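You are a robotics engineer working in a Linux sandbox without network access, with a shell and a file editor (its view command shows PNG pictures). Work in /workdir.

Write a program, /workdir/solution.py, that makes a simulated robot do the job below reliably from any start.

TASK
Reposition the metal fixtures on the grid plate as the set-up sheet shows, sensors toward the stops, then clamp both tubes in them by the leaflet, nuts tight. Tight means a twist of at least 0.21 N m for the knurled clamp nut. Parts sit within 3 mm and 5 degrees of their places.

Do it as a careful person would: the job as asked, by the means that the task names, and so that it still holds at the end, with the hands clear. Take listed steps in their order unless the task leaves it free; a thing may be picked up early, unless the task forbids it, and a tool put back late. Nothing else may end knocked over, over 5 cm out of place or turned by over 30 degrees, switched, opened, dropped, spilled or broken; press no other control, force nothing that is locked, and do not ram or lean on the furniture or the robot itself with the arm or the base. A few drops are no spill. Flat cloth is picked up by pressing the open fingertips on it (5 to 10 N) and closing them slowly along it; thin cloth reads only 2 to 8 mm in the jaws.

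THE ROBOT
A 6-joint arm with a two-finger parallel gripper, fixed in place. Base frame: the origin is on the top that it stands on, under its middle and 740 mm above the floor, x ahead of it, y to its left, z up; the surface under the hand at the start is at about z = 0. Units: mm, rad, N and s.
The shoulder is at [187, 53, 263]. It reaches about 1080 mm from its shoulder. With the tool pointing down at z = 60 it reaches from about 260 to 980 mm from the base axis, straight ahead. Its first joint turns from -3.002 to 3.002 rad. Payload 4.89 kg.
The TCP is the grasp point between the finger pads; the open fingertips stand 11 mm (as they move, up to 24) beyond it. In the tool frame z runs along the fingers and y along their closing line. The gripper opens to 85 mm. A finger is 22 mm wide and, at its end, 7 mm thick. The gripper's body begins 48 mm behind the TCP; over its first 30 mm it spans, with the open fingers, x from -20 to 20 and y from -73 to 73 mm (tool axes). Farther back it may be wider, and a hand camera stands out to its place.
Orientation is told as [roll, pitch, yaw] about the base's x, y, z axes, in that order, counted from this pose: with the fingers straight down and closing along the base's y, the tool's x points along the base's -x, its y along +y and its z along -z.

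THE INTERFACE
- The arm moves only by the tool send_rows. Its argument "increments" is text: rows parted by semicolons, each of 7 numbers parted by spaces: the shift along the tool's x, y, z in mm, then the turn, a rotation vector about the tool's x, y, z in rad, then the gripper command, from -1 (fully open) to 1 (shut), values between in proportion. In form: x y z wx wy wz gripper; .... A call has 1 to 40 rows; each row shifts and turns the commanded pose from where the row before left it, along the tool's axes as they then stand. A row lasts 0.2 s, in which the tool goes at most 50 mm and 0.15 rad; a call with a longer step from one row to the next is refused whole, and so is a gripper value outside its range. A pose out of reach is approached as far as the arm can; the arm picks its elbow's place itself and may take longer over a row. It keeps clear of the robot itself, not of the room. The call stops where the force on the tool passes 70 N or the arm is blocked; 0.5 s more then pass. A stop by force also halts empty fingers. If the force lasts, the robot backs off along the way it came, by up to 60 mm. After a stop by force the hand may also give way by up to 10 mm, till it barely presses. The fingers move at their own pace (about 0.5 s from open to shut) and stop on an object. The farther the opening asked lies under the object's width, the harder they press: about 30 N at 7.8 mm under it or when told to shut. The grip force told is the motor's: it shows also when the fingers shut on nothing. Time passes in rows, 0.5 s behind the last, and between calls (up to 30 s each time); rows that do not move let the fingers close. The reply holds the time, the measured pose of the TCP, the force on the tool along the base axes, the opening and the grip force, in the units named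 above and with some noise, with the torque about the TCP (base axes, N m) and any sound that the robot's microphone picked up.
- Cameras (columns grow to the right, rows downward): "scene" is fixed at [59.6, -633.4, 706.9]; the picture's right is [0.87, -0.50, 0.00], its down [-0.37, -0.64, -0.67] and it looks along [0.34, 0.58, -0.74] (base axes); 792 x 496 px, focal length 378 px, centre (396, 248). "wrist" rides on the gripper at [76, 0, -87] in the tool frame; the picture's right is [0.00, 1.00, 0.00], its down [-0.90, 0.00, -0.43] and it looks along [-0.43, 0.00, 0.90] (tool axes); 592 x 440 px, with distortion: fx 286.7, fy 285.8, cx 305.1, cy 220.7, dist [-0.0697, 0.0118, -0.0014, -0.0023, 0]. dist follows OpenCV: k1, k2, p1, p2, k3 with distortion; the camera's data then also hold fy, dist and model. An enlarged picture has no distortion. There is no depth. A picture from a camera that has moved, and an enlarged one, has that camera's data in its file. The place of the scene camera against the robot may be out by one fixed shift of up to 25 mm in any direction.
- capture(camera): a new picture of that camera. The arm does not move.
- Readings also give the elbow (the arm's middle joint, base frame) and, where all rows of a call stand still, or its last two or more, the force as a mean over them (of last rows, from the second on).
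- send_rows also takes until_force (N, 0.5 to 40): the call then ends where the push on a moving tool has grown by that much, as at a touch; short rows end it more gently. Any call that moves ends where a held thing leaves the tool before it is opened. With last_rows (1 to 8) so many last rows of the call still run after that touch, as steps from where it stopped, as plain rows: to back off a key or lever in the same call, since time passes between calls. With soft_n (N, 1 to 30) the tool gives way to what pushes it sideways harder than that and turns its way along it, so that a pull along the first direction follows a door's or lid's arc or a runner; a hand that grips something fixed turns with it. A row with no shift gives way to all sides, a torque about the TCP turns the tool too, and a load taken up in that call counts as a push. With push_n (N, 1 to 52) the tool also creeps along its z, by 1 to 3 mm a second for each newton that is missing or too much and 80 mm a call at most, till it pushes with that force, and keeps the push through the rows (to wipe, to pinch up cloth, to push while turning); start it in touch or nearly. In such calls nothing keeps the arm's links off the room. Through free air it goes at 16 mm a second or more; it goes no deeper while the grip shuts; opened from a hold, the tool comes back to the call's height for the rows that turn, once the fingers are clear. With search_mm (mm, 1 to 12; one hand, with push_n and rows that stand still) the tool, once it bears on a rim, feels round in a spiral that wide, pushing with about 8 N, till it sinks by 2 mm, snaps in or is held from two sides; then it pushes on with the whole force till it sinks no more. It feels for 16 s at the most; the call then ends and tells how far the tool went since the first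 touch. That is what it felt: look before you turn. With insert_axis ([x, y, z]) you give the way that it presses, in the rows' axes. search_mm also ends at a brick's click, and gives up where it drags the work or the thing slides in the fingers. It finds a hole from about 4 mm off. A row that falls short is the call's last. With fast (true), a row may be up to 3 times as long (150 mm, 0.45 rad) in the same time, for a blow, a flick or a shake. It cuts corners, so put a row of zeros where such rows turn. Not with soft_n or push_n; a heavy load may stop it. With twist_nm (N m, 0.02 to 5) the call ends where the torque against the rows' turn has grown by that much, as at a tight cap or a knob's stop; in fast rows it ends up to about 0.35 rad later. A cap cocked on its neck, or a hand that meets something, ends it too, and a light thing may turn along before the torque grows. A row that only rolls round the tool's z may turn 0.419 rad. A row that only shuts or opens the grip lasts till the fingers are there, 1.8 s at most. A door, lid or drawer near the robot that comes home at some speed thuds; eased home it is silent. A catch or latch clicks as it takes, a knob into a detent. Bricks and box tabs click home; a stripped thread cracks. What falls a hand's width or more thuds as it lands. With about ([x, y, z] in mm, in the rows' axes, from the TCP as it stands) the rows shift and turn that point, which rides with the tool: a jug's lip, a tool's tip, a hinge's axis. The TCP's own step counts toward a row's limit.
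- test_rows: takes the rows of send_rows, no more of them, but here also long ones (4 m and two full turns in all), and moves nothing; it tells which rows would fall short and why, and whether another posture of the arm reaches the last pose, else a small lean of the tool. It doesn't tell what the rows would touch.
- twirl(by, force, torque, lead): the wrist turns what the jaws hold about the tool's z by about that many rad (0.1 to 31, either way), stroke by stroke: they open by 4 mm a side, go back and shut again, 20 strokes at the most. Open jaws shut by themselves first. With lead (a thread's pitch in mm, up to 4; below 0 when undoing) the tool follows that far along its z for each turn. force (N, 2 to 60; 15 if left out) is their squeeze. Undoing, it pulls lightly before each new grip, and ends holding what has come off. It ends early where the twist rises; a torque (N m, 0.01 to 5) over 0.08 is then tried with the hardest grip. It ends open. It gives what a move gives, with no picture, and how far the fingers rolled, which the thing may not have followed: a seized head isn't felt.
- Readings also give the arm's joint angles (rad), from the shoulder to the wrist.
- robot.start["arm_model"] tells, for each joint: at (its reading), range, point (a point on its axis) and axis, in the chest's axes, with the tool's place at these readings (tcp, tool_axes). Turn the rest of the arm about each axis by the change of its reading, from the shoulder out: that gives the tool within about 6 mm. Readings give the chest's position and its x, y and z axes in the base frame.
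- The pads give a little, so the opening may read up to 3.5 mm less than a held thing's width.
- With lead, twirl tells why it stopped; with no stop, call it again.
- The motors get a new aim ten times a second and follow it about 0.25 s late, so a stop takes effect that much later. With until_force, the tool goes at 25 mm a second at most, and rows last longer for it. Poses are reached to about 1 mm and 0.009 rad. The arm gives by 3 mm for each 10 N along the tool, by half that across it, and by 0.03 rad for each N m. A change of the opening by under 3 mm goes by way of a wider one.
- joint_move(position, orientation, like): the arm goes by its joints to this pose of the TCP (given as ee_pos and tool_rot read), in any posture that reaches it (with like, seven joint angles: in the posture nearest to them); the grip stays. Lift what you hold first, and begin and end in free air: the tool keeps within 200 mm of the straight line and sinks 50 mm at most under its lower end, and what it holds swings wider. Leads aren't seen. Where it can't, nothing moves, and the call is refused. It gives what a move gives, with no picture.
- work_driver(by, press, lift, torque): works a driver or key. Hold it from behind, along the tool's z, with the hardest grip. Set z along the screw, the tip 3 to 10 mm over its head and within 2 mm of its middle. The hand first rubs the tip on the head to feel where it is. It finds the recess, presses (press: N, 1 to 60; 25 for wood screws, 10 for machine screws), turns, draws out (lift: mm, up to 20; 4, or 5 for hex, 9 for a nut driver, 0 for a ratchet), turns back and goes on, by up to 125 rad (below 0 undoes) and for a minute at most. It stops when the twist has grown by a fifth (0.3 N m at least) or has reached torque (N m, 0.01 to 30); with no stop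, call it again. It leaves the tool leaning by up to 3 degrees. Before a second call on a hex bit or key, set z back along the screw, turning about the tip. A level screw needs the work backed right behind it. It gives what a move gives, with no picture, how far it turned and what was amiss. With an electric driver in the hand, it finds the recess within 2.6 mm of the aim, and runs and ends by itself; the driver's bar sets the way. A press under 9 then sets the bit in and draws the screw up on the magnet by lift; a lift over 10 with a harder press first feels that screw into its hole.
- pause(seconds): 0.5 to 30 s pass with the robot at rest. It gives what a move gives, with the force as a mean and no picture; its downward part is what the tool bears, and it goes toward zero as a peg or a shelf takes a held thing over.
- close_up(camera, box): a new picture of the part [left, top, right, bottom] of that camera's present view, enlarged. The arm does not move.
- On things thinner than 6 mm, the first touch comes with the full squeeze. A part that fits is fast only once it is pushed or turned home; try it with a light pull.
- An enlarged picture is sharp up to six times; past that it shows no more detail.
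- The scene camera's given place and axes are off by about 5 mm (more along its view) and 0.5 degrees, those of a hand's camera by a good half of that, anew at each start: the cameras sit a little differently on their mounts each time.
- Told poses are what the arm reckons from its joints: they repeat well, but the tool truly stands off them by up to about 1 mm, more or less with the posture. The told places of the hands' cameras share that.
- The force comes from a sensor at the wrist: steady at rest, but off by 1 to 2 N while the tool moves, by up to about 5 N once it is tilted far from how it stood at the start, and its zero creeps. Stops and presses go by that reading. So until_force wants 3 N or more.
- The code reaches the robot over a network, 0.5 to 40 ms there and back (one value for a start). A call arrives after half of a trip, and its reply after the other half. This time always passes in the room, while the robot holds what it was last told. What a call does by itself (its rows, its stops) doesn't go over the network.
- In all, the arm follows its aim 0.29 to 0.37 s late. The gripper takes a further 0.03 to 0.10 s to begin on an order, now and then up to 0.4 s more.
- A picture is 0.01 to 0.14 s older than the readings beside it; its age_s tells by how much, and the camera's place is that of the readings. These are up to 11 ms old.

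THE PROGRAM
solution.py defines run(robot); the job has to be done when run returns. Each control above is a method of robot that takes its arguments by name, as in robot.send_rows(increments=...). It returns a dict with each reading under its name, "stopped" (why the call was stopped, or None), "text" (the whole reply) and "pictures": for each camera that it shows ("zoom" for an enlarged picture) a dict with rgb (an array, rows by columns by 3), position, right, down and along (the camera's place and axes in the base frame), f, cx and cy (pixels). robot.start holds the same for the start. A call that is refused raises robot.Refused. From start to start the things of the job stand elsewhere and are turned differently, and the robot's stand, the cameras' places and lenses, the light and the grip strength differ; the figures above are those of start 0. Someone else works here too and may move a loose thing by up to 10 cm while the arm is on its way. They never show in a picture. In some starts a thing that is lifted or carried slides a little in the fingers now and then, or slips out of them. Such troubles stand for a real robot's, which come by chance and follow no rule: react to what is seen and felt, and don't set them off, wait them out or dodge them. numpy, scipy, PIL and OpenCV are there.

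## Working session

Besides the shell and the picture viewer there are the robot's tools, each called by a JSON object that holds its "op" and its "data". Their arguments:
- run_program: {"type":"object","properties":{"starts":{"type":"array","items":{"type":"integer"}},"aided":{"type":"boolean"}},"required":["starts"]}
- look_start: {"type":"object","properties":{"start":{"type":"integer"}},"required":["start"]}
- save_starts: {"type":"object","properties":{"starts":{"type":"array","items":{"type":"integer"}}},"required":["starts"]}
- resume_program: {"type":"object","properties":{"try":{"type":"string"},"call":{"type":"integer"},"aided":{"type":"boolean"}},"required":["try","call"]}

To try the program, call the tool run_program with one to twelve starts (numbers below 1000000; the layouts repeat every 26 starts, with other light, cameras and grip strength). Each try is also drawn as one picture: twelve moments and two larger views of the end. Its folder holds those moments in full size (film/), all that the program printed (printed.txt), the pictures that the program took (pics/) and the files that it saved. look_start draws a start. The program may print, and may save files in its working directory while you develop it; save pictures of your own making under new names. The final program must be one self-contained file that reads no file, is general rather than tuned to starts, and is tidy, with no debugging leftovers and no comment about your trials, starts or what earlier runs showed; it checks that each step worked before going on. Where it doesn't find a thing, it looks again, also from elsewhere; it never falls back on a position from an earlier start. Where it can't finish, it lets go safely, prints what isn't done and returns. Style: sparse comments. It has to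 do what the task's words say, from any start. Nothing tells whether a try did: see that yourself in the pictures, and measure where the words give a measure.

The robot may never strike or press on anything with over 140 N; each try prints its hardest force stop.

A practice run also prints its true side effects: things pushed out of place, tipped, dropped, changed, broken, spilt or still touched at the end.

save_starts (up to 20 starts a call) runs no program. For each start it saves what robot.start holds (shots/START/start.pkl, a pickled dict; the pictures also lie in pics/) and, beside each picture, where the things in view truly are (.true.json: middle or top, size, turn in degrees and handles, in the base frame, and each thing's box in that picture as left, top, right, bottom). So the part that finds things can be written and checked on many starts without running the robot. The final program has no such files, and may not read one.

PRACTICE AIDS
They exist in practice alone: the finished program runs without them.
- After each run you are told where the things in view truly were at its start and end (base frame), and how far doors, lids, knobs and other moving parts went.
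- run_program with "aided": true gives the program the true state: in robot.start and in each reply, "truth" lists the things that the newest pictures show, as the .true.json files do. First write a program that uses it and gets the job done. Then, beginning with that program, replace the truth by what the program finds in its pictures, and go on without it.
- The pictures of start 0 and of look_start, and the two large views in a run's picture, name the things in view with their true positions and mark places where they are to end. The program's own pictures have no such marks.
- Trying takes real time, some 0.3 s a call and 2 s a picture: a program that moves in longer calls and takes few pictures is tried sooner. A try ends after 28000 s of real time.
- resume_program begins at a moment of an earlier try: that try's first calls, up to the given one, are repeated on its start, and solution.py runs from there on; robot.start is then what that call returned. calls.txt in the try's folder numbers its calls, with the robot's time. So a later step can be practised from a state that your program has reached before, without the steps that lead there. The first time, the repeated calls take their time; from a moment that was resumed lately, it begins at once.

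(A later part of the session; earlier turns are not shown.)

```bash
cd /workdir; grep -n "=====\|MISHAP\|plan w\|gripped\|placed\|twirl\|searched" runs/014_start17/log.txt | cut -c1-220 | sed -n '40,120p'
```

```text
284:  172 gripped 24.9 [ 0.87  0.27 -0.07] [-0.11 -0.02 -0.04]
301:  182 placed True 0.21
302:  182 ===== tube [ -9.  -40.   55.7] from [-372.4    20.22   30.5 ] t 319.9
303:  182 plan w 25 cost 0.06 tilts 7.5 7.5 True True
311:  186 gripped 24.9 [1.15 0.73 0.48] [-0.22  0.   -0.04]
328:  196 placed True 0.78
329:  196 ===== strap [-40.    0.   68.2] from [135.45 141.19  10.  ] t 348.2
347:  230 plan w 22 cost 0.43 tilts 6.88 0.0 True True
355:  234 MISHAP the grip missed
366:  241 ===== strap [-40.    0.   68.2] from [140.36 164.05  10.  ] t 410.5
367:  242 plan w 22 cost 0.43 tilts 13.75 0.0 True True
375:  246 MISHAP the grip missed
386:  254 ===== strap [-40.    0.   68.2] from [140.85 173.77  10.  ] t 432.9
404:  280 plan w 22 cost 0.43 tilts 4.34 0.0 True False
412:  285 gripped 22.0 [ 0.03  0.07 -0.36] [-0.13  0.2   0.11]
422:  295 searched [-0.58  0.07 -1.75] [ 0.2  0.4 -0.6]
430:  298 placed True 0.55
431:  298 ===== strap [40.   0.  68.2] from [434.43  20.57  10.  ] t 500.8
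432:  298 plan w 22 cost 0.24 tilts 15.0 15.0 True True
440:  304 gripped 22.0 [ 0.31 -0.05  0.42] [ 0.02  0.12 -0.07]
455:  315 placed True 0.44
456:  315 ===== washer [-40.    0.   84.2] from [ 202.88 -218.76    4.  ] t 531.1
457:  315 plan w 24 cost 0.28 tilts 0.0 0.0 True True
465:  319 gripped 24.1 [ 0.12 -0.5  -0.09] [-0.11 -0.14  0.24]
480:  329 placed True 0.45
481:  329 ===== washer [40.   0.  84.2] from [ 329.77 -102.75    4.  ] t 555.0
482:  329 plan w 24 cost 0.28 tilts 0.0 0.0 True True
490:  333 gripped 23.2 [ 0.47 -0.69 -0.18] [ 0.23 -0.13  0.02]
505:  343 placed True 0.71
506:  343 ===== nut [-40.    0.   88.2] from [ 271.64 -220.54   10.  ] t 578.1
507:  343 plan w 32 cost 0.09 tilts 0.0 0.0 True True
515:  347 gripped 31.9 [ 0.02 -0.23  0.51] [-0.11  0.1   0.13]
526:  383 twirl [ 534.  -116.1  121. ] None ['t: 664.6', 'mean force: [0.51, -0.25, 0.74]', 'wrist_torque: [0.07, 0.04, 0.01]', 'finger_force: 0.1', 'fingers rolled: 18.326', 'strokes: 7']
527:  414 twirl [ 533.9 -116.4  117.6] None ['t: 729.9', 'mean force: [0.55, 0.1, 0.05]', 'wrist_torque: [-0.04, 0.04, 0.0]', 'finger_force: 0.1', 'fingers rolled: 15.708', 'strokes: 6']
528:  443 twirl [ 533.7 -115.6  117.2] the twist at the wrist rose to the torque asked for ['t: 767.2', 'mean force: [1.31, 0.02, 0.5]', 'wrist_torque: [-0.02, 0.15, 0.0]', 'finger_force: 0.0', 'fingers rolled: 4.485', '
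529:  455 twirl [ 533.7 -115.6  117.4] the twist at the wrist rose to the torque asked for ['t: 779.6', 'mean force: [0.64, 0.67, 0.38]', 'wrist_torque: [-0.08, 0.09, 0.0]', 'finger_force: 0.0', 'fingers rolled: 0.0', 's
536:  458 placed True 0.59
537:  458 ===== nut [40.   0.  88.2] from [ 428.43 -164.03   10.  ] t 783.6
538:  458 plan w 32 cost 0.09 tilts 0.0 0.0 True True
546:  463 gripped 31.6 [ 0.22  1.21 -0.19] [ 0.22 -0.02 -0.21]
557:  498 twirl [ 590.2 -172.8  120.5] None ['t: 870.4', 'mean force: [0.15, 0.08, 0.7]', 'wrist_torque: [0.0, -0.02, 0.0]', 'finger_force: 0.1', 'fingers rolled: 18.326', 'strokes: 7']
558:  531 twirl [ 590.5 -172.6  116.9] None ['t: 935.1', 'mean force: [0.76, -0.83, 0.65]', 'wrist_torque: [0.1, 0.11, 0.01]', 'finger_force: 0.0', 'fingers rolled: 15.708', 'strokes: 6']
559:  557 twirl [ 590.5 -172.6  115.8] the twist at the wrist rose to the torque asked for ['t: 970.7', 'mean force: [1.12, 0.27, 0.33]', 'wrist_torque: [-0.08, 0.15, 0.02]', 'finger_force: 0.0', 'fingers rolled: 4.398',
560:  569 twirl [ 590.5 -172.5  115.6] the twist at the wrist rose to the torque asked for ['t: 983.0', 'mean force: [0.61, -0.14, 0.13]', 'wrist_torque: [0.02, 0.05, 0.0]', 'finger_force: 0.1', 'fingers rolled: 0.0', 's
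567:  571 placed True 0.57
```

```bash
cd /workdir && sed -n '329,415p' runs/014_start17/log.txt | cut -c1-200
```

```text
  196 ===== strap [-40.    0.   68.2] from [135.45 141.19  10.  ] t 348.2
  202 rows 11 {} [ 812.2 -169.8  179.1] [ 0.15  1.16 -0.08] [ 0.6 -1.3  0. ] 85.3 None ['t: 355.1', 'mean force: [1.32, -0.92, 0.23]', 'wrist_torque: [0.16, 0.06, 0.0]', 'finger_force: 0.0']
  203 VIEW 48
  203 rows 9 {} [ 696.  -103.   175.8] [-0.34  1.16  0.34] [-1.9  2.9  0.5] 85.3 None ['t: 357.7', 'mean force: [-1.93, 2.58, 1.24]', 'wrist_torque: [-0.31, -0.08, -0.22]', 'finger_force: 0.0']
  204 VIEW 49
  204 measure strap [48, 49] 0.93 [-0.21  0.77  0.13] [-0.36  0.09  0.54]
  221 rows 11 {} [ 757.4 -138.6  111.7] [-0.41  0.88 -0.3 ] [ 0.8 -0.4  0.8] 85.3 None ['t: 373.5', 'mean force: [0.39, -0.44, 0.48]', 'wrist_torque: [0.06, 0.12, 0.0]', 'finger_force: 0.0']
  221 rows 2 {} [ 757.4 -138.6  111.7] [-0.37  0.8  -0.23] [ 0.4 -0.2  0.7] 0.0 None ['t: 375.0', 'mean force: [0.55, -0.22, 0.7]', 'wrist_torque: [0.02, 0.06, 0.0]', 'finger_force: 26.0']
  222 rows 3 {} [ 758.2 -138.6   51.9] [ 0.39  0.88 -0.1 ] [ 0.6 -0.4  0.5] 0.0 None ['t: 376.2', 'wrist_torque: [0.06, 0.08, 0.0]', 'finger_force: 25.8']
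  223 rows 7 {'until_force': 5} [ 758.2 -138.7   43.8] [ 0.36  0.7  11.82] [ 0.6 -0.4  2. ] 0.0 stopped in row 5: the force on the tool changed by as much as was asked; the commanded pose now lies on 
  224 rows 11 {'push_n': 7} [ 769.4 -134.5   43.8] [0.48 0.29 0.  ] [-1.7 -2.1  6.8] 0.0 None ['t: 380.7', 'wrist_torque: [0.04, 0.2, 0.0]', 'finger_force: 21.9']
  225 rows 4 {} [ 769.1 -133.9  105.4] [-0.3  0.6 -3.4] [ 1.3 -0.2  0.3] 0.0 None ['t: 382.2', 'wrist_torque: [0.04, 0.18, -0.01]', 'finger_force: 26.1']
  226 rows 2 {} [ 769.2 -133.8  105.5] [ 0.04  0.22 -0.58] [ 0.7 -0.3  0.1] 85.3 None ['t: 383.9', 'mean force: [0.94, -0.24, 0.17]', 'wrist_torque: [0.04, 0.1, -0.01]', 'finger_force: 0.2']
  226 rows 6 {} [ 822.2 -103.3  178.1] [-0.3   0.12 -1.07] [ 1.  -0.7 -0.2] 85.3 None ['t: 385.9', 'mean force: [0.85, -0.32, 0.38]', 'wrist_torque: [0.08, 0.12, -0.03]', 'finger_force: 0.1']
  227 VIEW 50
  228 rows 9 {} [ 692.2 -105.2  169.2] [ 0.33 -0.24 -0.98] [-1.9  2.5  1.6] 85.3 None ['t: 388.5', 'mean force: [-2.64, 2.68, 2.52]', 'wrist_torque: [-0.24, 0.01, -0.26]', 'finger_force: 0.1']
  228 VIEW 51
  229 measure strap [50, 51] 1.12 [-0.15 -0.48  0.44] [ 0.46 -0.61  0.27]
  230 plan w 22 cost 0.43 tilts 6.88 0.0 True True
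  231 rows 13 {} [ 767.  -137.5  105.7] [-0.27 -0.57  0.26] [-0.3 -0.5  1.1] 85.3 None ['t: 392.9', 'mean force: [-0.02, -0.34, 0.81]', 'wrist_torque: [0.05, -0.01, -0.01]', 'finger_force: 0.0']
  232 VIEW 52
  232 measure strap [52] 1.01 [ 0.46 -0.28  0.09] [-0.09 -0.04 -0.05]
  232 rows 2 {} [ 767.  -137.5  105.7] [-0.2  -0.43  0.19] [ 0.1 -0.2  0.7] 31.3 None ['t: 394.5', 'mean force: [-0.06, -0.18, 0.92]', 'wrist_torque: [0.03, 0.01, 0.0]', 'finger_force: 0.1']
  233 rows 3 {} [ 768.2 -137.9   56.2] [ 0.49 -0.74  0.08] [-0.2 -0.9  0.8] 31.3 None ['t: 395.8', 'wrist_torque: [0.12, -0.03, 0.01]', 'finger_force: 0.1']
  233 rows 4 {'until_force': 8} [ 768.  -137.9   40.2] [ 0.29 -0.74 -0.34] [ 0.  -0.3  1.2] 31.3 None ['t: 397.3', 'wrist_torque: [0.04, 0.01, 0.0]', 'finger_force: 0.1']
  234 rows 2 {} [ 768.3 -138.3   43.5] [ 0.59 -1.14  2.96] [-0.1 -0.7  2.9] 0.0 stopped in row 2: the held thing left the tool; the commanded pose is now the measured one ['t: 398.6', 'mean force: [-0
  234 MISHAP the grip missed
  235 rows 2 {} [ 768.3 -138.3   43.5] [0. 0. 0.] [-0.6 -0.2  0.7] 8.1 None ['t: 400.1', 'mean force: [-0.16, -0.54, 1.17]', 'wrist_torque: [0.03, -0.07, -0.01]', 'finger_force: 0.0']
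  235 rows 3 {} [ 768.1 -138.3  128.1] [-0.2  0.  -0.4] [ 0.2 -0.8  0.3] 8.1 None ['t: 401.4', 'wrist_torque: [0.12, 0.04, 0.0]', 'finger_force: 0.0']
  235 rows 2 {} [ 768.1 -138.3  128.2] [-0.2  0.  -0.3] [ 0.2 -0.7  0.2] 84.7 None ['t: 402.9', 'mean force: [0.28, -0.59, 0.12]', 'wrist_torque: [0.1, 0.04, -0.01]', 'finger_force: 0.1']
  236 rows 8 {} [ 822.9 -167.2  302.7] [-0.34 -0.86  0.03] [ 1.1 -0.7  0.2] 84.7 None ['t: 405.2', 'mean force: [0.57, -0.5, 0.87]', 'wrist_torque: [0.07, 0.15, 0.01]', 'finger_force: 0.0']
  237 VIEW 53
  238 rows 7 {} [698.7 -93.7 298.1] [0.1  0.68 0.47] [-0.1  1.7  0.7] 84.7 None ['t: 407.5', 'mean force: [-0.76, 1.58, 1.16]', 'wrist_torque: [-0.21, 0.07, -0.12]', 'finger_force: 0.2']
  238 VIEW 54
  239 rows 11 {} [ 735.8 -302.8  253.5] [-0.26  0.26 -0.24] [-0.5 -0.2  1.8] 84.7 None ['t: 410.5', 'mean force: [-0.56, -0.13, 1.81]', 'wrist_torque: [-0.1, -0.02, -0.03]', 'finger_force: 0.1']
  240 VIEW 55
  241 found strap 1.08 [140.36 164.05  10.48] [-0.01 -0.    1.  ]
  241 ===== strap [-40.    0.   68.2] from [140.36 164.05  10.  ] t 410.5
  242 plan w 22 cost 0.43 tilts 13.75 0.0 True True
  244 rows 9 {} [ 775.2 -130.5  105.2] [0.49 0.16 0.14] [-0.6  0.   1.3] 84.7 None ['t: 415.0', 'mean force: [-0.06, -0.07, 1.1]', 'wrist_torque: [-0.03, -0.05, -0.02]', 'finger_force: 0.1']
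  244 VIEW 56
  244 measure strap [56] 0.97 [0.23 0.51 0.03] [ 0.01 -0.09 -0.2 ]
  245 rows 2 {} [ 775.1 -130.6  105.2] [0.27 0.02 0.11] [-0.7 -0.4  1.3] 34.8 None ['t: 416.6', 'mean force: [-0.7, -0.18, 1.26]', 'wrist_torque: [0.03, -0.07, -0.01]', 'finger_force: 0.1']
  245 rows 3 {} [ 775.2 -129.9   55.2] [ 0.32  0.24 -0.29] [-0.7 -0.1  0.4] 34.8 None ['t: 417.9', 'wrist_torque: [0.02, -0.07, -0.01]', 'finger_force: 0.0']
  246 rows 4 {'until_force': 8} [ 775.4 -130.2   40.8] [ 0.52 -0.06  0.72] [-1.3 -0.8  2.7] 34.8 None ['t: 419.4', 'wrist_torque: [0.06, -0.09, 0.0]', 'finger_force: 0.2']
  246 rows 2 {} [ 775.2 -130.5   43. ] [ 0.32 -0.36  2.92] [-2.2 -1.4  8.3] 0.0 None ['t: 420.8', 'mean force: [-2.21, -1.11, 7.46]', 'wrist_torque: [0.09, 0.07, 0.01]', 'finger_force: 21.7']
  246 MISHAP the grip missed
  247 rows 2 {} [ 775.2 -130.6   43. ] [ 0.32 -0.46  2.92] [ 0.  -0.4  1.4] 8.1 None ['t: 422.5', 'mean force: [0.03, -0.44, 1.85]', 'wrist_torque: [0.04, 0.03, 0.0]', 'finger_force: 0.0']
  248 rows 3 {} [ 774.9 -129.6  125.1] [0.02 0.54 0.02] [ 0.2 -0.3  0.7] 8.1 None ['t: 423.8', 'wrist_torque: [0.05, 0.05, -0.02]', 'finger_force: 0.0']
  248 rows 2 {} [ 775.1 -129.7  125.2] [0.22 0.44 0.12] [ 0.3 -0.5  1.2] 85.3 None ['t: 425.3', 'mean force: [0.0, -0.43, 0.96]', 'wrist_torque: [0.06, 0.07, 0.0]', 'finger_force: 0.0']
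  249 rows 8 {} [ 831.9 -157.9  303. ] [ 0.   -0.18  0.33] [ 0.9 -0.5  0.1] 85.3 None ['t: 427.7', 'mean force: [0.68, -0.63, 0.85]', 'wrist_torque: [0.08, 0.1, 0.0]', 'finger_force: 0.0']
  250 VIEW 57
  251 rows 7 {} [707.  -85.7 297.8] [-0.26  0.07  0.17] [0.  1.8 0.6] 85.3 None ['t: 429.9', 'mean force: [-0.62, 1.66, 0.76]', 'wrist_torque: [-0.21, 0.08, -0.13]', 'finger_force: 0.0']
  251 VIEW 58
  252 rows 11 {} [ 744.9 -294.4  254.2] [0.18 0.04 0.46] [-0.2  0.   1.6] 85.3 None ['t: 432.9', 'mean force: [-0.46, -0.22, 1.65]', 'wrist_torque: [-0.12, 0.01, -0.01]', 'finger_force: 0.0']
  253 VIEW 59
  254 found strap 1.14 [140.85 173.77  10.19] [0.05 0.   1.  ]
  254 ===== strap [-40.    0.   68.2] from [140.85 173.77  10.  ] t 432.9
  259 rows 9 {} [ 839.3 -151.8  179.1] [ 0.42 -0.1  -0.08] [ 1.4 -0.8  0.6] 85.3 None ['t: 439.7', 'mean force: [1.49, -0.9, 0.35]', 'wrist_torque: [0.1, 0.15, 0.02]', 'finger_force: 0.0']
  260 VIEW 60
  261 rows 9 {} [724.2 -85.4 175.9] [ 1.04 -0.5   0.44] [-1.4  2.3  1.3] 85.3 None ['t: 442.3', 'mean force: [-1.93, 2.83, 1.74]', 'wrist_torque: [-0.21, 0.03, -0.18]', 'finger_force: 0.0']
  261 VIEW 61
  261 measure strap [60, 61] 1.05 [0.69 0.87 0.65] [ 6.49 -6.58  0.04]
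  272 rows 14 {} [ 785.1 -119.9  115.2] [-0.43  0.22  0.56] [-0.2 -1.1  0.4] 85.3 None ['t: 453.2', 'mean force: [0.03, -0.54, 0.4]', 'wrist_torque: [0.15, -0.02, 0.02]', 'finger_force: 0.2']
  273 rows 2 {} [ 785.6 -119.7  115.2] [0.13 0.39 0.49] [0.2 0.  0.3] 0.0 None ['t: 454.9', 'mean force: [0.12, -0.3, 0.25]', 'wrist_torque: [0.0, 0.02, 0.01]', 'finger_force: 22.9']
  273 rows 4 {} [ 785.5 -119.6   54.7] [-0.03  0.52  0.06] [0.4 0.4 1. ] 0.0 None ['t: 456.4', 'wrist_torque: [-0.07, 0.05, 0.01]', 'finger_force: 22.8']
  274 rows 7 {'until_force': 5} [ 785.8 -119.7   43.8] [0.28 0.36 9.15] [ 0.4 -1.2  1.6] 0.0 stopped in row 6: the force on the tool changed by as much as was asked; the commanded pose now lies on the
  276 rows 17 {'push_n': 7} [ 765.2 -129.    43.7] [ 1.84  0.28 -0.1 ] [3.7 0.7 6. ] 0.0 None ['t: 462.3', 'wrist_torque: [0.04, 0.16, 0.01]', 'finger_force: 21.4']
  277 rows 4 {} [ 763.4 -129.1  105.2] [-1.8 -0.1 -3.5] [ 0.4 -0.2  0. ] 0.0 None ['t: 463.8', 'wrist_torque: [0.03, 0.06, -0.01]', 'finger_force: 23.1']
  277 rows 2 {} [ 763.4 -129.1  105.3] [-0.36 -0.02 -0.6 ] [ 0.7 -0.5 -0.1] 85.3 None ['t: 465.4', 'mean force: [0.7, -0.4, -0.18]', 'wrist_torque: [0.06, 0.09, -0.01]', 'finger_force: 0.0']
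  278 rows 6 {} [793.9 -75.4 179.5] [-0.17 -0.1  -0.33] [ 1.  -0.8  0.3] 85.3 None ['t: 467.4', 'mean force: [0.79, -0.51, 0.22]', 'wrist_torque: [0.11, 0.12, -0.04]', 'finger_force: 0.0']
  278 VIEW 62
  279 rows 10 {} [ 750.4 -210.7  170.9] [ 0.14 -0.33 -0.21] [-0.4  0.   2.5] 85.3 None ['t: 470.2', 'mean force: [-0.41, 0.06, 2.65]', 'wrist_torque: [-0.17, 0.05, -0.01]', 'finger_force: 0.1']
  280 VIEW 63
  280 measure strap [62, 63] 1.1 [ 0.78 -0.67 -0.84] [-3.36  3.57 -0.02]
  280 plan w 22 cost 0.43 tilts 4.34 0.0 True False
  282 rows 14 {} [ 762.4 -131.4  105.2] [-0.14  0.28 -0.1 ] [ 0.4 -0.4  1. ] 85.3 None ['t: 474.0', 'mean force: [0.34, -0.38, 1.19]', 'wrist_torque: [0.06, 0.05, 0.02]', 'finger_force: 0.0']
  282 VIEW 64
  282 measure strap [64] 1.05 [0.26 0.11 0.06] [-0.05 -0.01  0.04]
  283 rows 2 {} [ 762.4 -131.4  105.2] [-0.11  0.21 -0.08] [ 0.7 -0.2  0.9] 31.3 None ['t: 475.6', 'mean force: [0.5, -0.2, 1.0]', 'wrist_torque: [0.04, 0.09, 0.0]', 'finger_force: 0.0']
  283 rows 3 {} [ 762.4 -131.5   57.4] [-0.41  0.04  0.63] [ 0.1 -0.2  1.3] 31.3 None ['t: 476.9', 'wrist_torque: [0.03, 0.03, 0.03]', 'finger_force: 0.0']
  284 rows 5 {'until_force': 8} [ 763.8 -131.4   40.2] [ 0.99  0.14 -0.16] [ 0.2 -0.6  1. ] 31.3 None ['t: 478.6', 'wrist_torque: [0.09, 0.05, 0.02]', 'finger_force: 0.1']
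  285 rows 2 {} [ 762.8 -131.6   40. ] [-0.01 -0.06 -0.36] [0.2 0.  1.8] 22.0 None ['t: 479.8', 'mean force: [0.3, 0.19, 1.48]', 'wrist_torque: [-0.02, 0.0, 0.01]', 'finger_force: 31.3']
  285 gripped 22.0 [ 0.03  0.07 -0.36] [-0.13  0.2   0.11]
  286 rows 4 {'until_force': 30} [ 763.5 -131.3   59.6] [ 0.69  0.24 -0.76] [ 0.6 -0.9 -1.8] 22.0 None ['t: 481.3', 'wrist_torque: [0.12, 0.1, 0.0]', 'finger_force: 32.3']
  288 rows 18 {} [ 534.5 -116.4  160.8] [ 0.4  -0.03 -0.62] [ 1.4  0.  -2.5] 22.0 None ['t: 485.8', 'mean force: [0.91, 0.06, -2.39]', 'wrist_torque: [0.02, 0.2, 0.01]', 'finger_force: 32.5']
  289 VIEW 65
```

```bash
cd /workdir && cat exp/t20.py exp/t21.py dev.py; cat src/b0_shapes.py
```

```text
from exp.notes import *
import time
class R: pass
def scene(n,view=None):
    s=int(n.split('_')[1]); r=R(); r.start=pickle.load(open(f'shots/{s%26}/start.pkl','rb')); arm=Arm(r)
    N=load_notes(n); _,kind,T0,T1,o=N[-1] if view is None else [x for x in N if view in x[0]][-1]
    B=Bench(true_plate(s)); t=Thing(kind,T1); t.steady=settle_down(t)
    class O: boxes=o[len(B.boxes()):]; kind='other'
    B.things=[O(),t]; return arm,B,t
if __name__=='__main__':
    arm,B,t=scene('12_17'); p=Planner(arm,B,t); goal=B.plate@LAYOUT['strap'][1]
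    print(apply(inverse(B.plate),t.middle),t.steady)
    top=np.r_[t.middle[:2],20+fingertip(0)]
    tools=np.array([pose(top,pointing_down(y*np.pi/6,l)) for y in range(12) for l in (0,.25,-.25)])
    print(p.best_tool(tools+pose(Z*3)-pose(),0))
    for sh in ((0,0),(0,12),(0,18),(0,24),(24,0),(48,0),(70,0),(34,10)):
        s=B.plate[:3,:2]@sh; t0=time.time(); m=p.next_move(shifted(t.pose,s),goal); print(sh,clearance(placed(pose(s),t.boxes),p.obstacles[1:]),m and (m.final,m.grasp.cost),time.time()-t0)
    print(placed(inverse(B.plate),B.things[0].boxes)[:4,:,3:])
from exp.t20 import *
for n,k,i in (('12_17','strap',0),('12_12','stop',0),('12_3','nut',1),('12_19','stop',0)):
    arm,B,t=scene(n); p=Planner(arm,B,t); goal=B.plate@LAYOUT[k][i]; t0=time.time()
    print(n,apply(inverse(B.plate),t.middle),(inverse(B.plate)@t.pose)[:3,2],apply(inverse(B.plate),p.free_spots()[0]))
    m=p.next_move(t.pose,goal)
    if m: print(' move',m.final,m.grasp.width,np.degrees([tilt(t.pose@m.pick),tilt(m.end@m.grasp.tool)]),apply(inverse(B.plate),m.end[:3,3]),time.time()-t0)
    else:
        try: print(' drag',p.dragging(goal)[1]@B.plate[:3,:3],time.time()-t0)
        except Mishap as e: print(e,time.time()-t0)
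import glob, json, cv2, numpy as np, pickle, os
def lib(pat='src/*.py'):
    g={}
    for f in sorted(glob.glob('/workdir/'+pat)): exec(compile(open(f).read(),f,'exec'),g)
    return g
def pic(f):
    d=json.load(open(f[:-4]+'.json')); d['rgb']=cv2.imread(f)[:,:,::-1].copy(); return d
def truth(s):
    T={}
    for c in ('scene','wrist'):
        for t in json.load(open(f'/workdir/shots/{s%26}/pics/000_{c}.true.json'))['things']: T[(t['name'],tuple(t['centre']))]=t
    return list(T.values())
np.set_printoptions(precision=2,suppress=True,linewidth=160)
def true_plate(s):
    s%=26
    p,a=((526.6,-109.4),-45)
    if s in(3,10,17,24): p=(562.0,-144.8)
    if s==2: p=(526.6,-180.1)
    if s in(5,6,7,12,19,21,22): p,a=(295,-450),-90
    if s==14: p,a=(245,-500),-90
    T=np.eye(4); T[:2,3]=p; a=np.radians(a); T[:2,:2]=[[np.cos(a),-np.sin(a)],[np.sin(a),np.cos(a)]]; return T
def grid(ims,cols):
    ims=list(ims); h=max(i.shape[0] for i in ims); w=max(i.shape[1] for i in ims)
    ims=[cv2.copyMakeBorder(np.ascontiguousarray(i),0,h-i.shape[0],0,w-i.shape[1],0) for i in ims]
    while len(ims)%cols: ims.append(np.zeros_like(ims[0]))
    return np.vstack([np.hstack(ims[i:i+cols]) for i in range(0,len(ims),cols)])
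def run_dir(n):
    a=str(n).split('_'); return glob.glob(f'/workdir/runs/{int(a[0]):03d}_'+('start'+a[1] if len(a)>1 else '*'))[0]
def load_views(n,View):
    f=open(run_dir(n)+'/views.pkl','rb'); out=[]
    while True:
        try: d=pickle.load(f)
        except EOFError: return out
        v=View.__new__(View); v.__dict__.update(d); v.rgb=cv2.imdecode(d['rgb'],1); v.n=len(out); out.append(v)
# ---------------------------------------------------------------- boxes, for clearance and sight lines

def box(x, y, z):
    """One box as an array of 1 x 3 x 5: three axes, the middle and the half sizes."""
    spans = np.array([(-s, s) if np.isscalar(s) else sorted(s) for s in (x, y, z)], float)
    return np.c_[np.eye(3), spans.mean(1), np.diff(spans)[:, 0] / 2][None]


def join(*groups):
    return np.concatenate((np.zeros((0, 3, 5)),) + groups)


def placed(T, boxes):
    out = boxes.copy()
    out[:, :, :4] = T[:3, :3] @ boxes[:, :, :4]
    out[:, :, 3] += T[:3, 3]
    return out


def octagon(radius, z):
    return join(*[placed(pose(axes=turn(Z * k * np.pi / 4)), box(radius, 0.41 * radius, z)) for k in range(4)])


def bar(start, end, radius):
    along = unit(end - start)
    side = unit(np.cross(along, Z if abs(along[2]) < 0.9 else X))
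    return placed(pose(start, np.c_[side, np.cross(along, side), along]),
                  box(radius, radius, (-radius, norm(end - start) + radius)))


def clearance(first, second, cap=30.0):
    """The least gap between two groups of boxes, by separating axes."""
    offset = first[:, None, :, 3] - second[None, :, :, 3]
    local = np.abs(np.einsum("abk,bkj->abj", offset, second[:, :, :3]))
    near = norm(np.maximum(local - second[:, :, 4], 0)) - norm(first[:, :, 4])[:, None] < cap
    i, j = np.nonzero(near)
    if not len(i):
        return cap
    a, b = first[i, :, :3].transpose(0, 2, 1), second[j, :, :3].transpose(0, 2, 1)
    crossed = np.cross(a[:, :, None], b[:, None]).reshape(-1, 9, 3)
    axes = np.concatenate([a, b, unit(crossed + 1e-6 * a[:, :1])], 1)
    gap = (np.abs(axes @ offset[i, j, :, None]) - np.abs(axes @ first[i, :, :3]) @ first[i, :, 4:]
           - np.abs(axes @ second[j, :, :3]) @ second[j, :, 4:])
    return min(cap, gap.max(1).min())


def hidden(points, eye, boxes):
    if not len(boxes) or not len(points):
        return np.zeros(len(points), bool)
    middle = points.mean(0)
    sight = unit(eye - middle)
    offset = boxes[:, :, 3] - middle
    aside = norm(offset - np.clip(offset @ sight, 0, norm(eye - middle))[:, None] * sight)
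    boxes = boxes[aside < norm(boxes[:, :, 4]) + norm(points - middle).max()]
    start = (points - boxes[:, None, :, 3]) @ boxes[:, :, :3]
    way = (eye - points) @ boxes[:, :, :3] + 1e-9
    half = boxes[:, None, :, 4] * np.sign(way)
    enter, leave = ((-half - start) / way).max(2), ((half - start) / way).min(2)
    return (np.maximum(enter, 0) < np.minimum(leave, 1)).any(0)


def fingertip(width):
    """How far the fingertips stand beyond the TCP."""
    return 24.0 + 57.15 * (np.sqrt(1 - (width / 114.3 - 0.103) ** 2) - 0.9947)


def finger_boxes(width):
    tip, inner = fingertip(width), width / 2
    return join(*[box(half, (s * inner, s * (inner + thick)), z) for s in (-1, 1) for half, thick, z in (
        (11, 7.5, (tip - 6, tip)), (11, 14, (tip - 42, tip - 6)), (17, 32, (-48, tip - 42)))])


PALM = join(box(20, 60, (-48, -35)), box(21, 74, (-98, -48)), octagon(41, (-200, -88)),
            box((40, 102), 17, (-126, -80)), box((-56, -30), 20, (-126, -80)))
POLE = np.array([-88.0, -167.0, 0.0])
ROBOT_FOOT = join(box((-122, 153), (-220, 136), (0, 102)), placed(pose((60, 0, 0)), octagon(85, (100, 340))),
                  placed(pose(POLE), octagon(27, (100, 1400))))
BENCH = box(3000, 3000, (-200, 0))


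# ---------------------------------------------------------------- the parts

def block(x, y, z):
    b = box(x, y, z)[0]
    return b[:, 3] + b[:, 4] * np.array(list(itertools.product((-1, 1), repeat=3)))


def prism(half_x, outline):
    return np.array([[s * half_x, y, z] for s in (-1, 1) for y, z in outline], float)


def lathe(*profile):
    return np.vstack([circle(radius, 32) + Z * z for radius, z in profile])


class Shape:
    """A union of convex solids, with points along its edges for fitting it to pictures."""

    def __init__(self, solids, boxes, rests, trim=(), rims=(), rounding=0.0, spacing=3.0, symmetry=()):
        self.solids, self.boxes, self.rounding = solids, boxes, rounding
        self.symmetry = [pose()] + [pose(axes=turn(axis * np.pi)) for axis in symmetry]
        hulls = [ConvexHull(s) for s in list(solids) + list(trim)]
        self.planes = [np.unique(h.equations.round(5), axis=0) for h in hulls]
        self.corners = np.vstack([h.points for h in hulls])
        body = np.vstack(solids)
        self.middle = (body.min(0) + body.max(0)) / 2
        self.radius = norm(self.corners - self.middle).max()
        self.rests = [self.resting(pose(axes=turn(np.radians(r)))) for r in rests]
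        rows = []
        for k, hull in enumerate(hulls):
            for face, neighbours in enumerate(hull.neighbors):
                for other in neighbours[neighbours > face]:
                    n1, n2 = hull.equations[[face, other], :3]
                    if n1 @ n2 > 0.9999:
                        continue
                    a, b = hull.points[np.intersect1d(hull.simplices[face], hull.simplices[other])]
                    count = max(1, round(norm(b - a) / spacing))
                    weight = min(norm(b - a), 30 + 0.2 * norm(b - a)) / count
                    rows += [np.r_[a + (b - a) * (i + 0.5) / count, unit(b - a), n1, n2, weight, k]
                             for i in range(count)]
        rows = np.array(rows)
        for k, planes in enumerate(self.planes):
            rows = rows[(rows[:, 13] == k) | ((rows[:, :3] @ planes[:, :3].T + planes[:, 3]).max(1) > 0.05)]
        for radius, z, side in rims:
            rows = np.vstack([rows] + [np.r_[p + Z * z, unit(np.cross(Z, p)), Z * side, Z * side, radius * 0.4, -1]
                                       for p in circle(radius, 16)])
        self.points, self.along, self.normal1, self.normal2 = np.split(rows[:, :12], 4, axis=1)
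        self.weight, self.owner = rows[:, 12], rows[:, 13].astype(int)
        self.sharp = ((self.normal1 * self.normal2).sum(1) < 0.8) | (self.owner < 0)

    def lowest(self, T):
        return apply(T, self.corners)[:, 2].min()

    def resting(self, T, level=0.0):
        return shifted(T, Z * (level - self.lowest(T)))

    def visible(self, T, eye):
        """Indices of the edge points that an eye sees, and which of them lie on an outline."""
        way = apply(inverse(T), eye) - self.points
        front1, front2 = (way * self.normal1).sum(1) > 0, (way * self.normal2).sum(1) > 0
        outline = front1 ^ front2
        index = np.flatnonzero(outline | (front1 & front2 & self.sharp))
        for k, planes in enumerate(self.planes if len(self.planes) > 1 else ()):
            rate = way[index] @ planes[:, :3].T + 1e-9
            cross = -(self.points[index] @ planes[:, :3].T + planes[:, 3] + 0.1) / rate
            enter, leave = np.where(rate < 0, cross, 0).max(1), np.where(rate > 0, cross, 1).min(1)
            index = index[(enter >= leave) | (self.owner[index] == k)]
        return index, outline[index]


PIN = 13.0
TUBE_LEVEL = PLATE_TOP + 37.7
STUD_TOP = 109.0
ALONG_X = pose(axes=turn(Y * np.pi / 2))
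CARD_LEAN = pose(axes=turn(X * np.radians(-30)))


def make_shapes():
    pins = [lathe((2.3, -PIN), (3.8, 1.5 - PIN), (3.8, 0)) + Y * y for y in (-20, 20)]
    pin_boxes = join(box(3.5, (-23.5, -16.5), (-PIN, 0)), box(3.5, (16.5, 23.5), (-PIN, 0)))
    stop, post = ([(10, 26, (0, 12)), (10, half, (12, 62))] for half in (17, 14))
    barrel = pose((0, 0, 37.7)) @ ALONG_X
    probe = [apply(barrel, lathe((6, 10), (6, 26))), apply(barrel, lathe((6, -16), (6, -10)))]
    cradle = [block((x - 23, x + 23), (y - 6, y + 6), (4, 28)) for x in (-25.5, 25.5) for y in (-60, 60)]
    return {
        "vee": Shape([block(10, 26, (0, 21))] + [prism(10, [(s, 21), (16 * s, 36), (26 * s, 36), (26 * s, 21)])
                                                 for s in (-1, 1)],
                     join(box(10, 26, (0, 21)), box(10, (-26, -14), (21, 36)), box(10, (14, 26), (21, 36)),
                          pin_boxes),
                     [(0, 0, 0), (0, 90, 0), (90, 0, 0), (180, 0, 0)], pins, rounding=0.3, symmetry=[Z]),
        "stop": Shape([block(*b) for b in stop], join(*[box(*b) for b in stop], pin_boxes),
                      [(0, 0, 0), (0, 90, 0), (100.2, 0, 0), (180, 0, 0)], pins, rounding=1.2, symmetry=[Z]),
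        "sensor": Shape([block(*b) for b in post],
                        join(*[box(*b) for b in post], box((-16, 26), 6, (31.7, 43.7)), box((10, 14), 10, (29, 46.4)),
                             pin_boxes),
                        [(0, 0, 0), (0, 63.6, 0), (0, -79.3, 0), (103.5, 0, 0), (-103.5, 0, 0), (180, 0, 0)],
                        pins + probe, rounding=0.6),
        "tube": Shape([apply(ALONG_X, lathe((12.5, -100), (12.5, 100)))], placed(ALONG_X, octagon(12.5, 100)),
                      [(0, 0, 0)], spacing=5.0, symmetry=[Z]),
        "strap": Shape([block(11, 62, (0, 12))] + [prism(11, [(54 * s, 0), (56 * s, -8), (62 * s, -8), (62 * s, 0)])
                                                   for s in (-1, 1)],
                       join(box(11, 62, (0, 12)), box(11, (-62, -54), (-8, 0)), box(11, (54, 62), (-8, 0))),
                       [(0, 0, 0), (0, 90, 0), (0, 180, 0), (90, 0, 0)], rims=[(4.8, 12, 1), (4.8, 0, -1)],
                       rounding=0.3, symmetry=[Z]),
        "washer": Shape([lathe((12, -4), (12, 4))], octagon(12, 4), [(0, 0, 0), (90, 0, 0)],
                        rims=[(5.0, 4, 1), (5.0, -4, -1)], rounding=1.0, symmetry=[X]),
        "nut": Shape([lathe((16, 7), (16, 20)), lathe((10, 0), (10, 7))], join(octagon(16, (7, 20)), box(9, 9, (0, 7))),
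                     [(0, 0, 0), (180, 0, 0), (90, 0, 0)], rims=[(4.5, 20, 1), (4.5, 0, -1)], rounding=0.4),
        "rack": Shape([block(53, 85, (0, 4))], join(box(53, 85, (0, 4)), box(49, (-67, -53), (4, 30)),
                                                   box(49, (53, 67), (4, 30)), box(3, 80, (4, 14))),
                      [(0, 0, 0)], cradle, spacing=5.0, symmetry=[Z]),
        "card": Shape([apply(CARD_LEAN, block(214, (0, 0.5), (0, 303)))],
                      join(placed(CARD_LEAN, box(214, (0, 5), (0, 303))), box(200, (100, 180), (0, 170))),
                      [(0, 0, 0)], spacing=12.0),
    }


SHAPES = make_shapes()
COUNT = {"vee": 4, "stop": 2, "sensor": 2, "tube": 2, "strap": 2, "washer": 2, "nut": 2}
FIXTURES = ("vee", "stop", "sensor")
THREADED = ("strap", "washer", "nut")
ROUND = {"tube": X, "washer": Z, "nut": Z}
WORK_AREA = box((-520, 580), (-400, 300), 500)
PLATE_BOX = box(*PLATE_HALF, (0, PLATE_TOP))
TAB_BOXES = join(*[box((225 * s, 250 * s), (y - 14, y + 14), (0, 17)) for s in (-1, 1) for y in (-80, 80)])
STUD_BOXES = join(*[box((x - r, x + r), r, (PLATE_TOP, top)) for x, _ in STUDS
                    for r, top in ((4, STUD_TOP), (8, PLATE_TOP + 7))])

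# The places on the set-up sheet, in the leaflet's order, and how far each part slides down to its seat.
LAYOUT = {
    "vee": [pose((x, y, PLATE_TOP)) for y in (-40, 40) for x in (-80, 80)],
    "stop": [pose((-120, y, PLATE_TOP)) for y in (40, -40)],
    "sensor": [pose((120, y, PLATE_TOP), turn(Z * np.pi)) for y in (40, -40)],
    "tube": [pose((-9, y, TUBE_LEVEL)) for y in (40, -40)],
    "strap": [pose((x, y, TUBE_LEVEL + 12.5)) for x, y in STUDS],
    "washer": [pose((x, y, TUBE_LEVEL + 28.5)) for x, y in STUDS],
    "nut": [pose((x, y, TUBE_LEVEL + 32.5)) for x, y in STUDS],
}
ENTRY = {"vee": PIN, "stop": PIN, "sensor": PIN, "tube": 37.0, "strap": 41.0, "washer": 29.0, "nut": 21.0}


class Thing:
    def __init__(self, kind, T):
        self.kind, self.shape, self.pose = kind, SHAPES[kind], T
        self.steady = False

    @property
    def middle(self):
        return apply(self.pose, self.shape.middle)

    @property
    def boxes(self):
        return placed(self.pose, self.shape.boxes)

    @property
    def body(self):
        return self.boxes[:-2] if self.kind in FIXTURES else self.boxes
```

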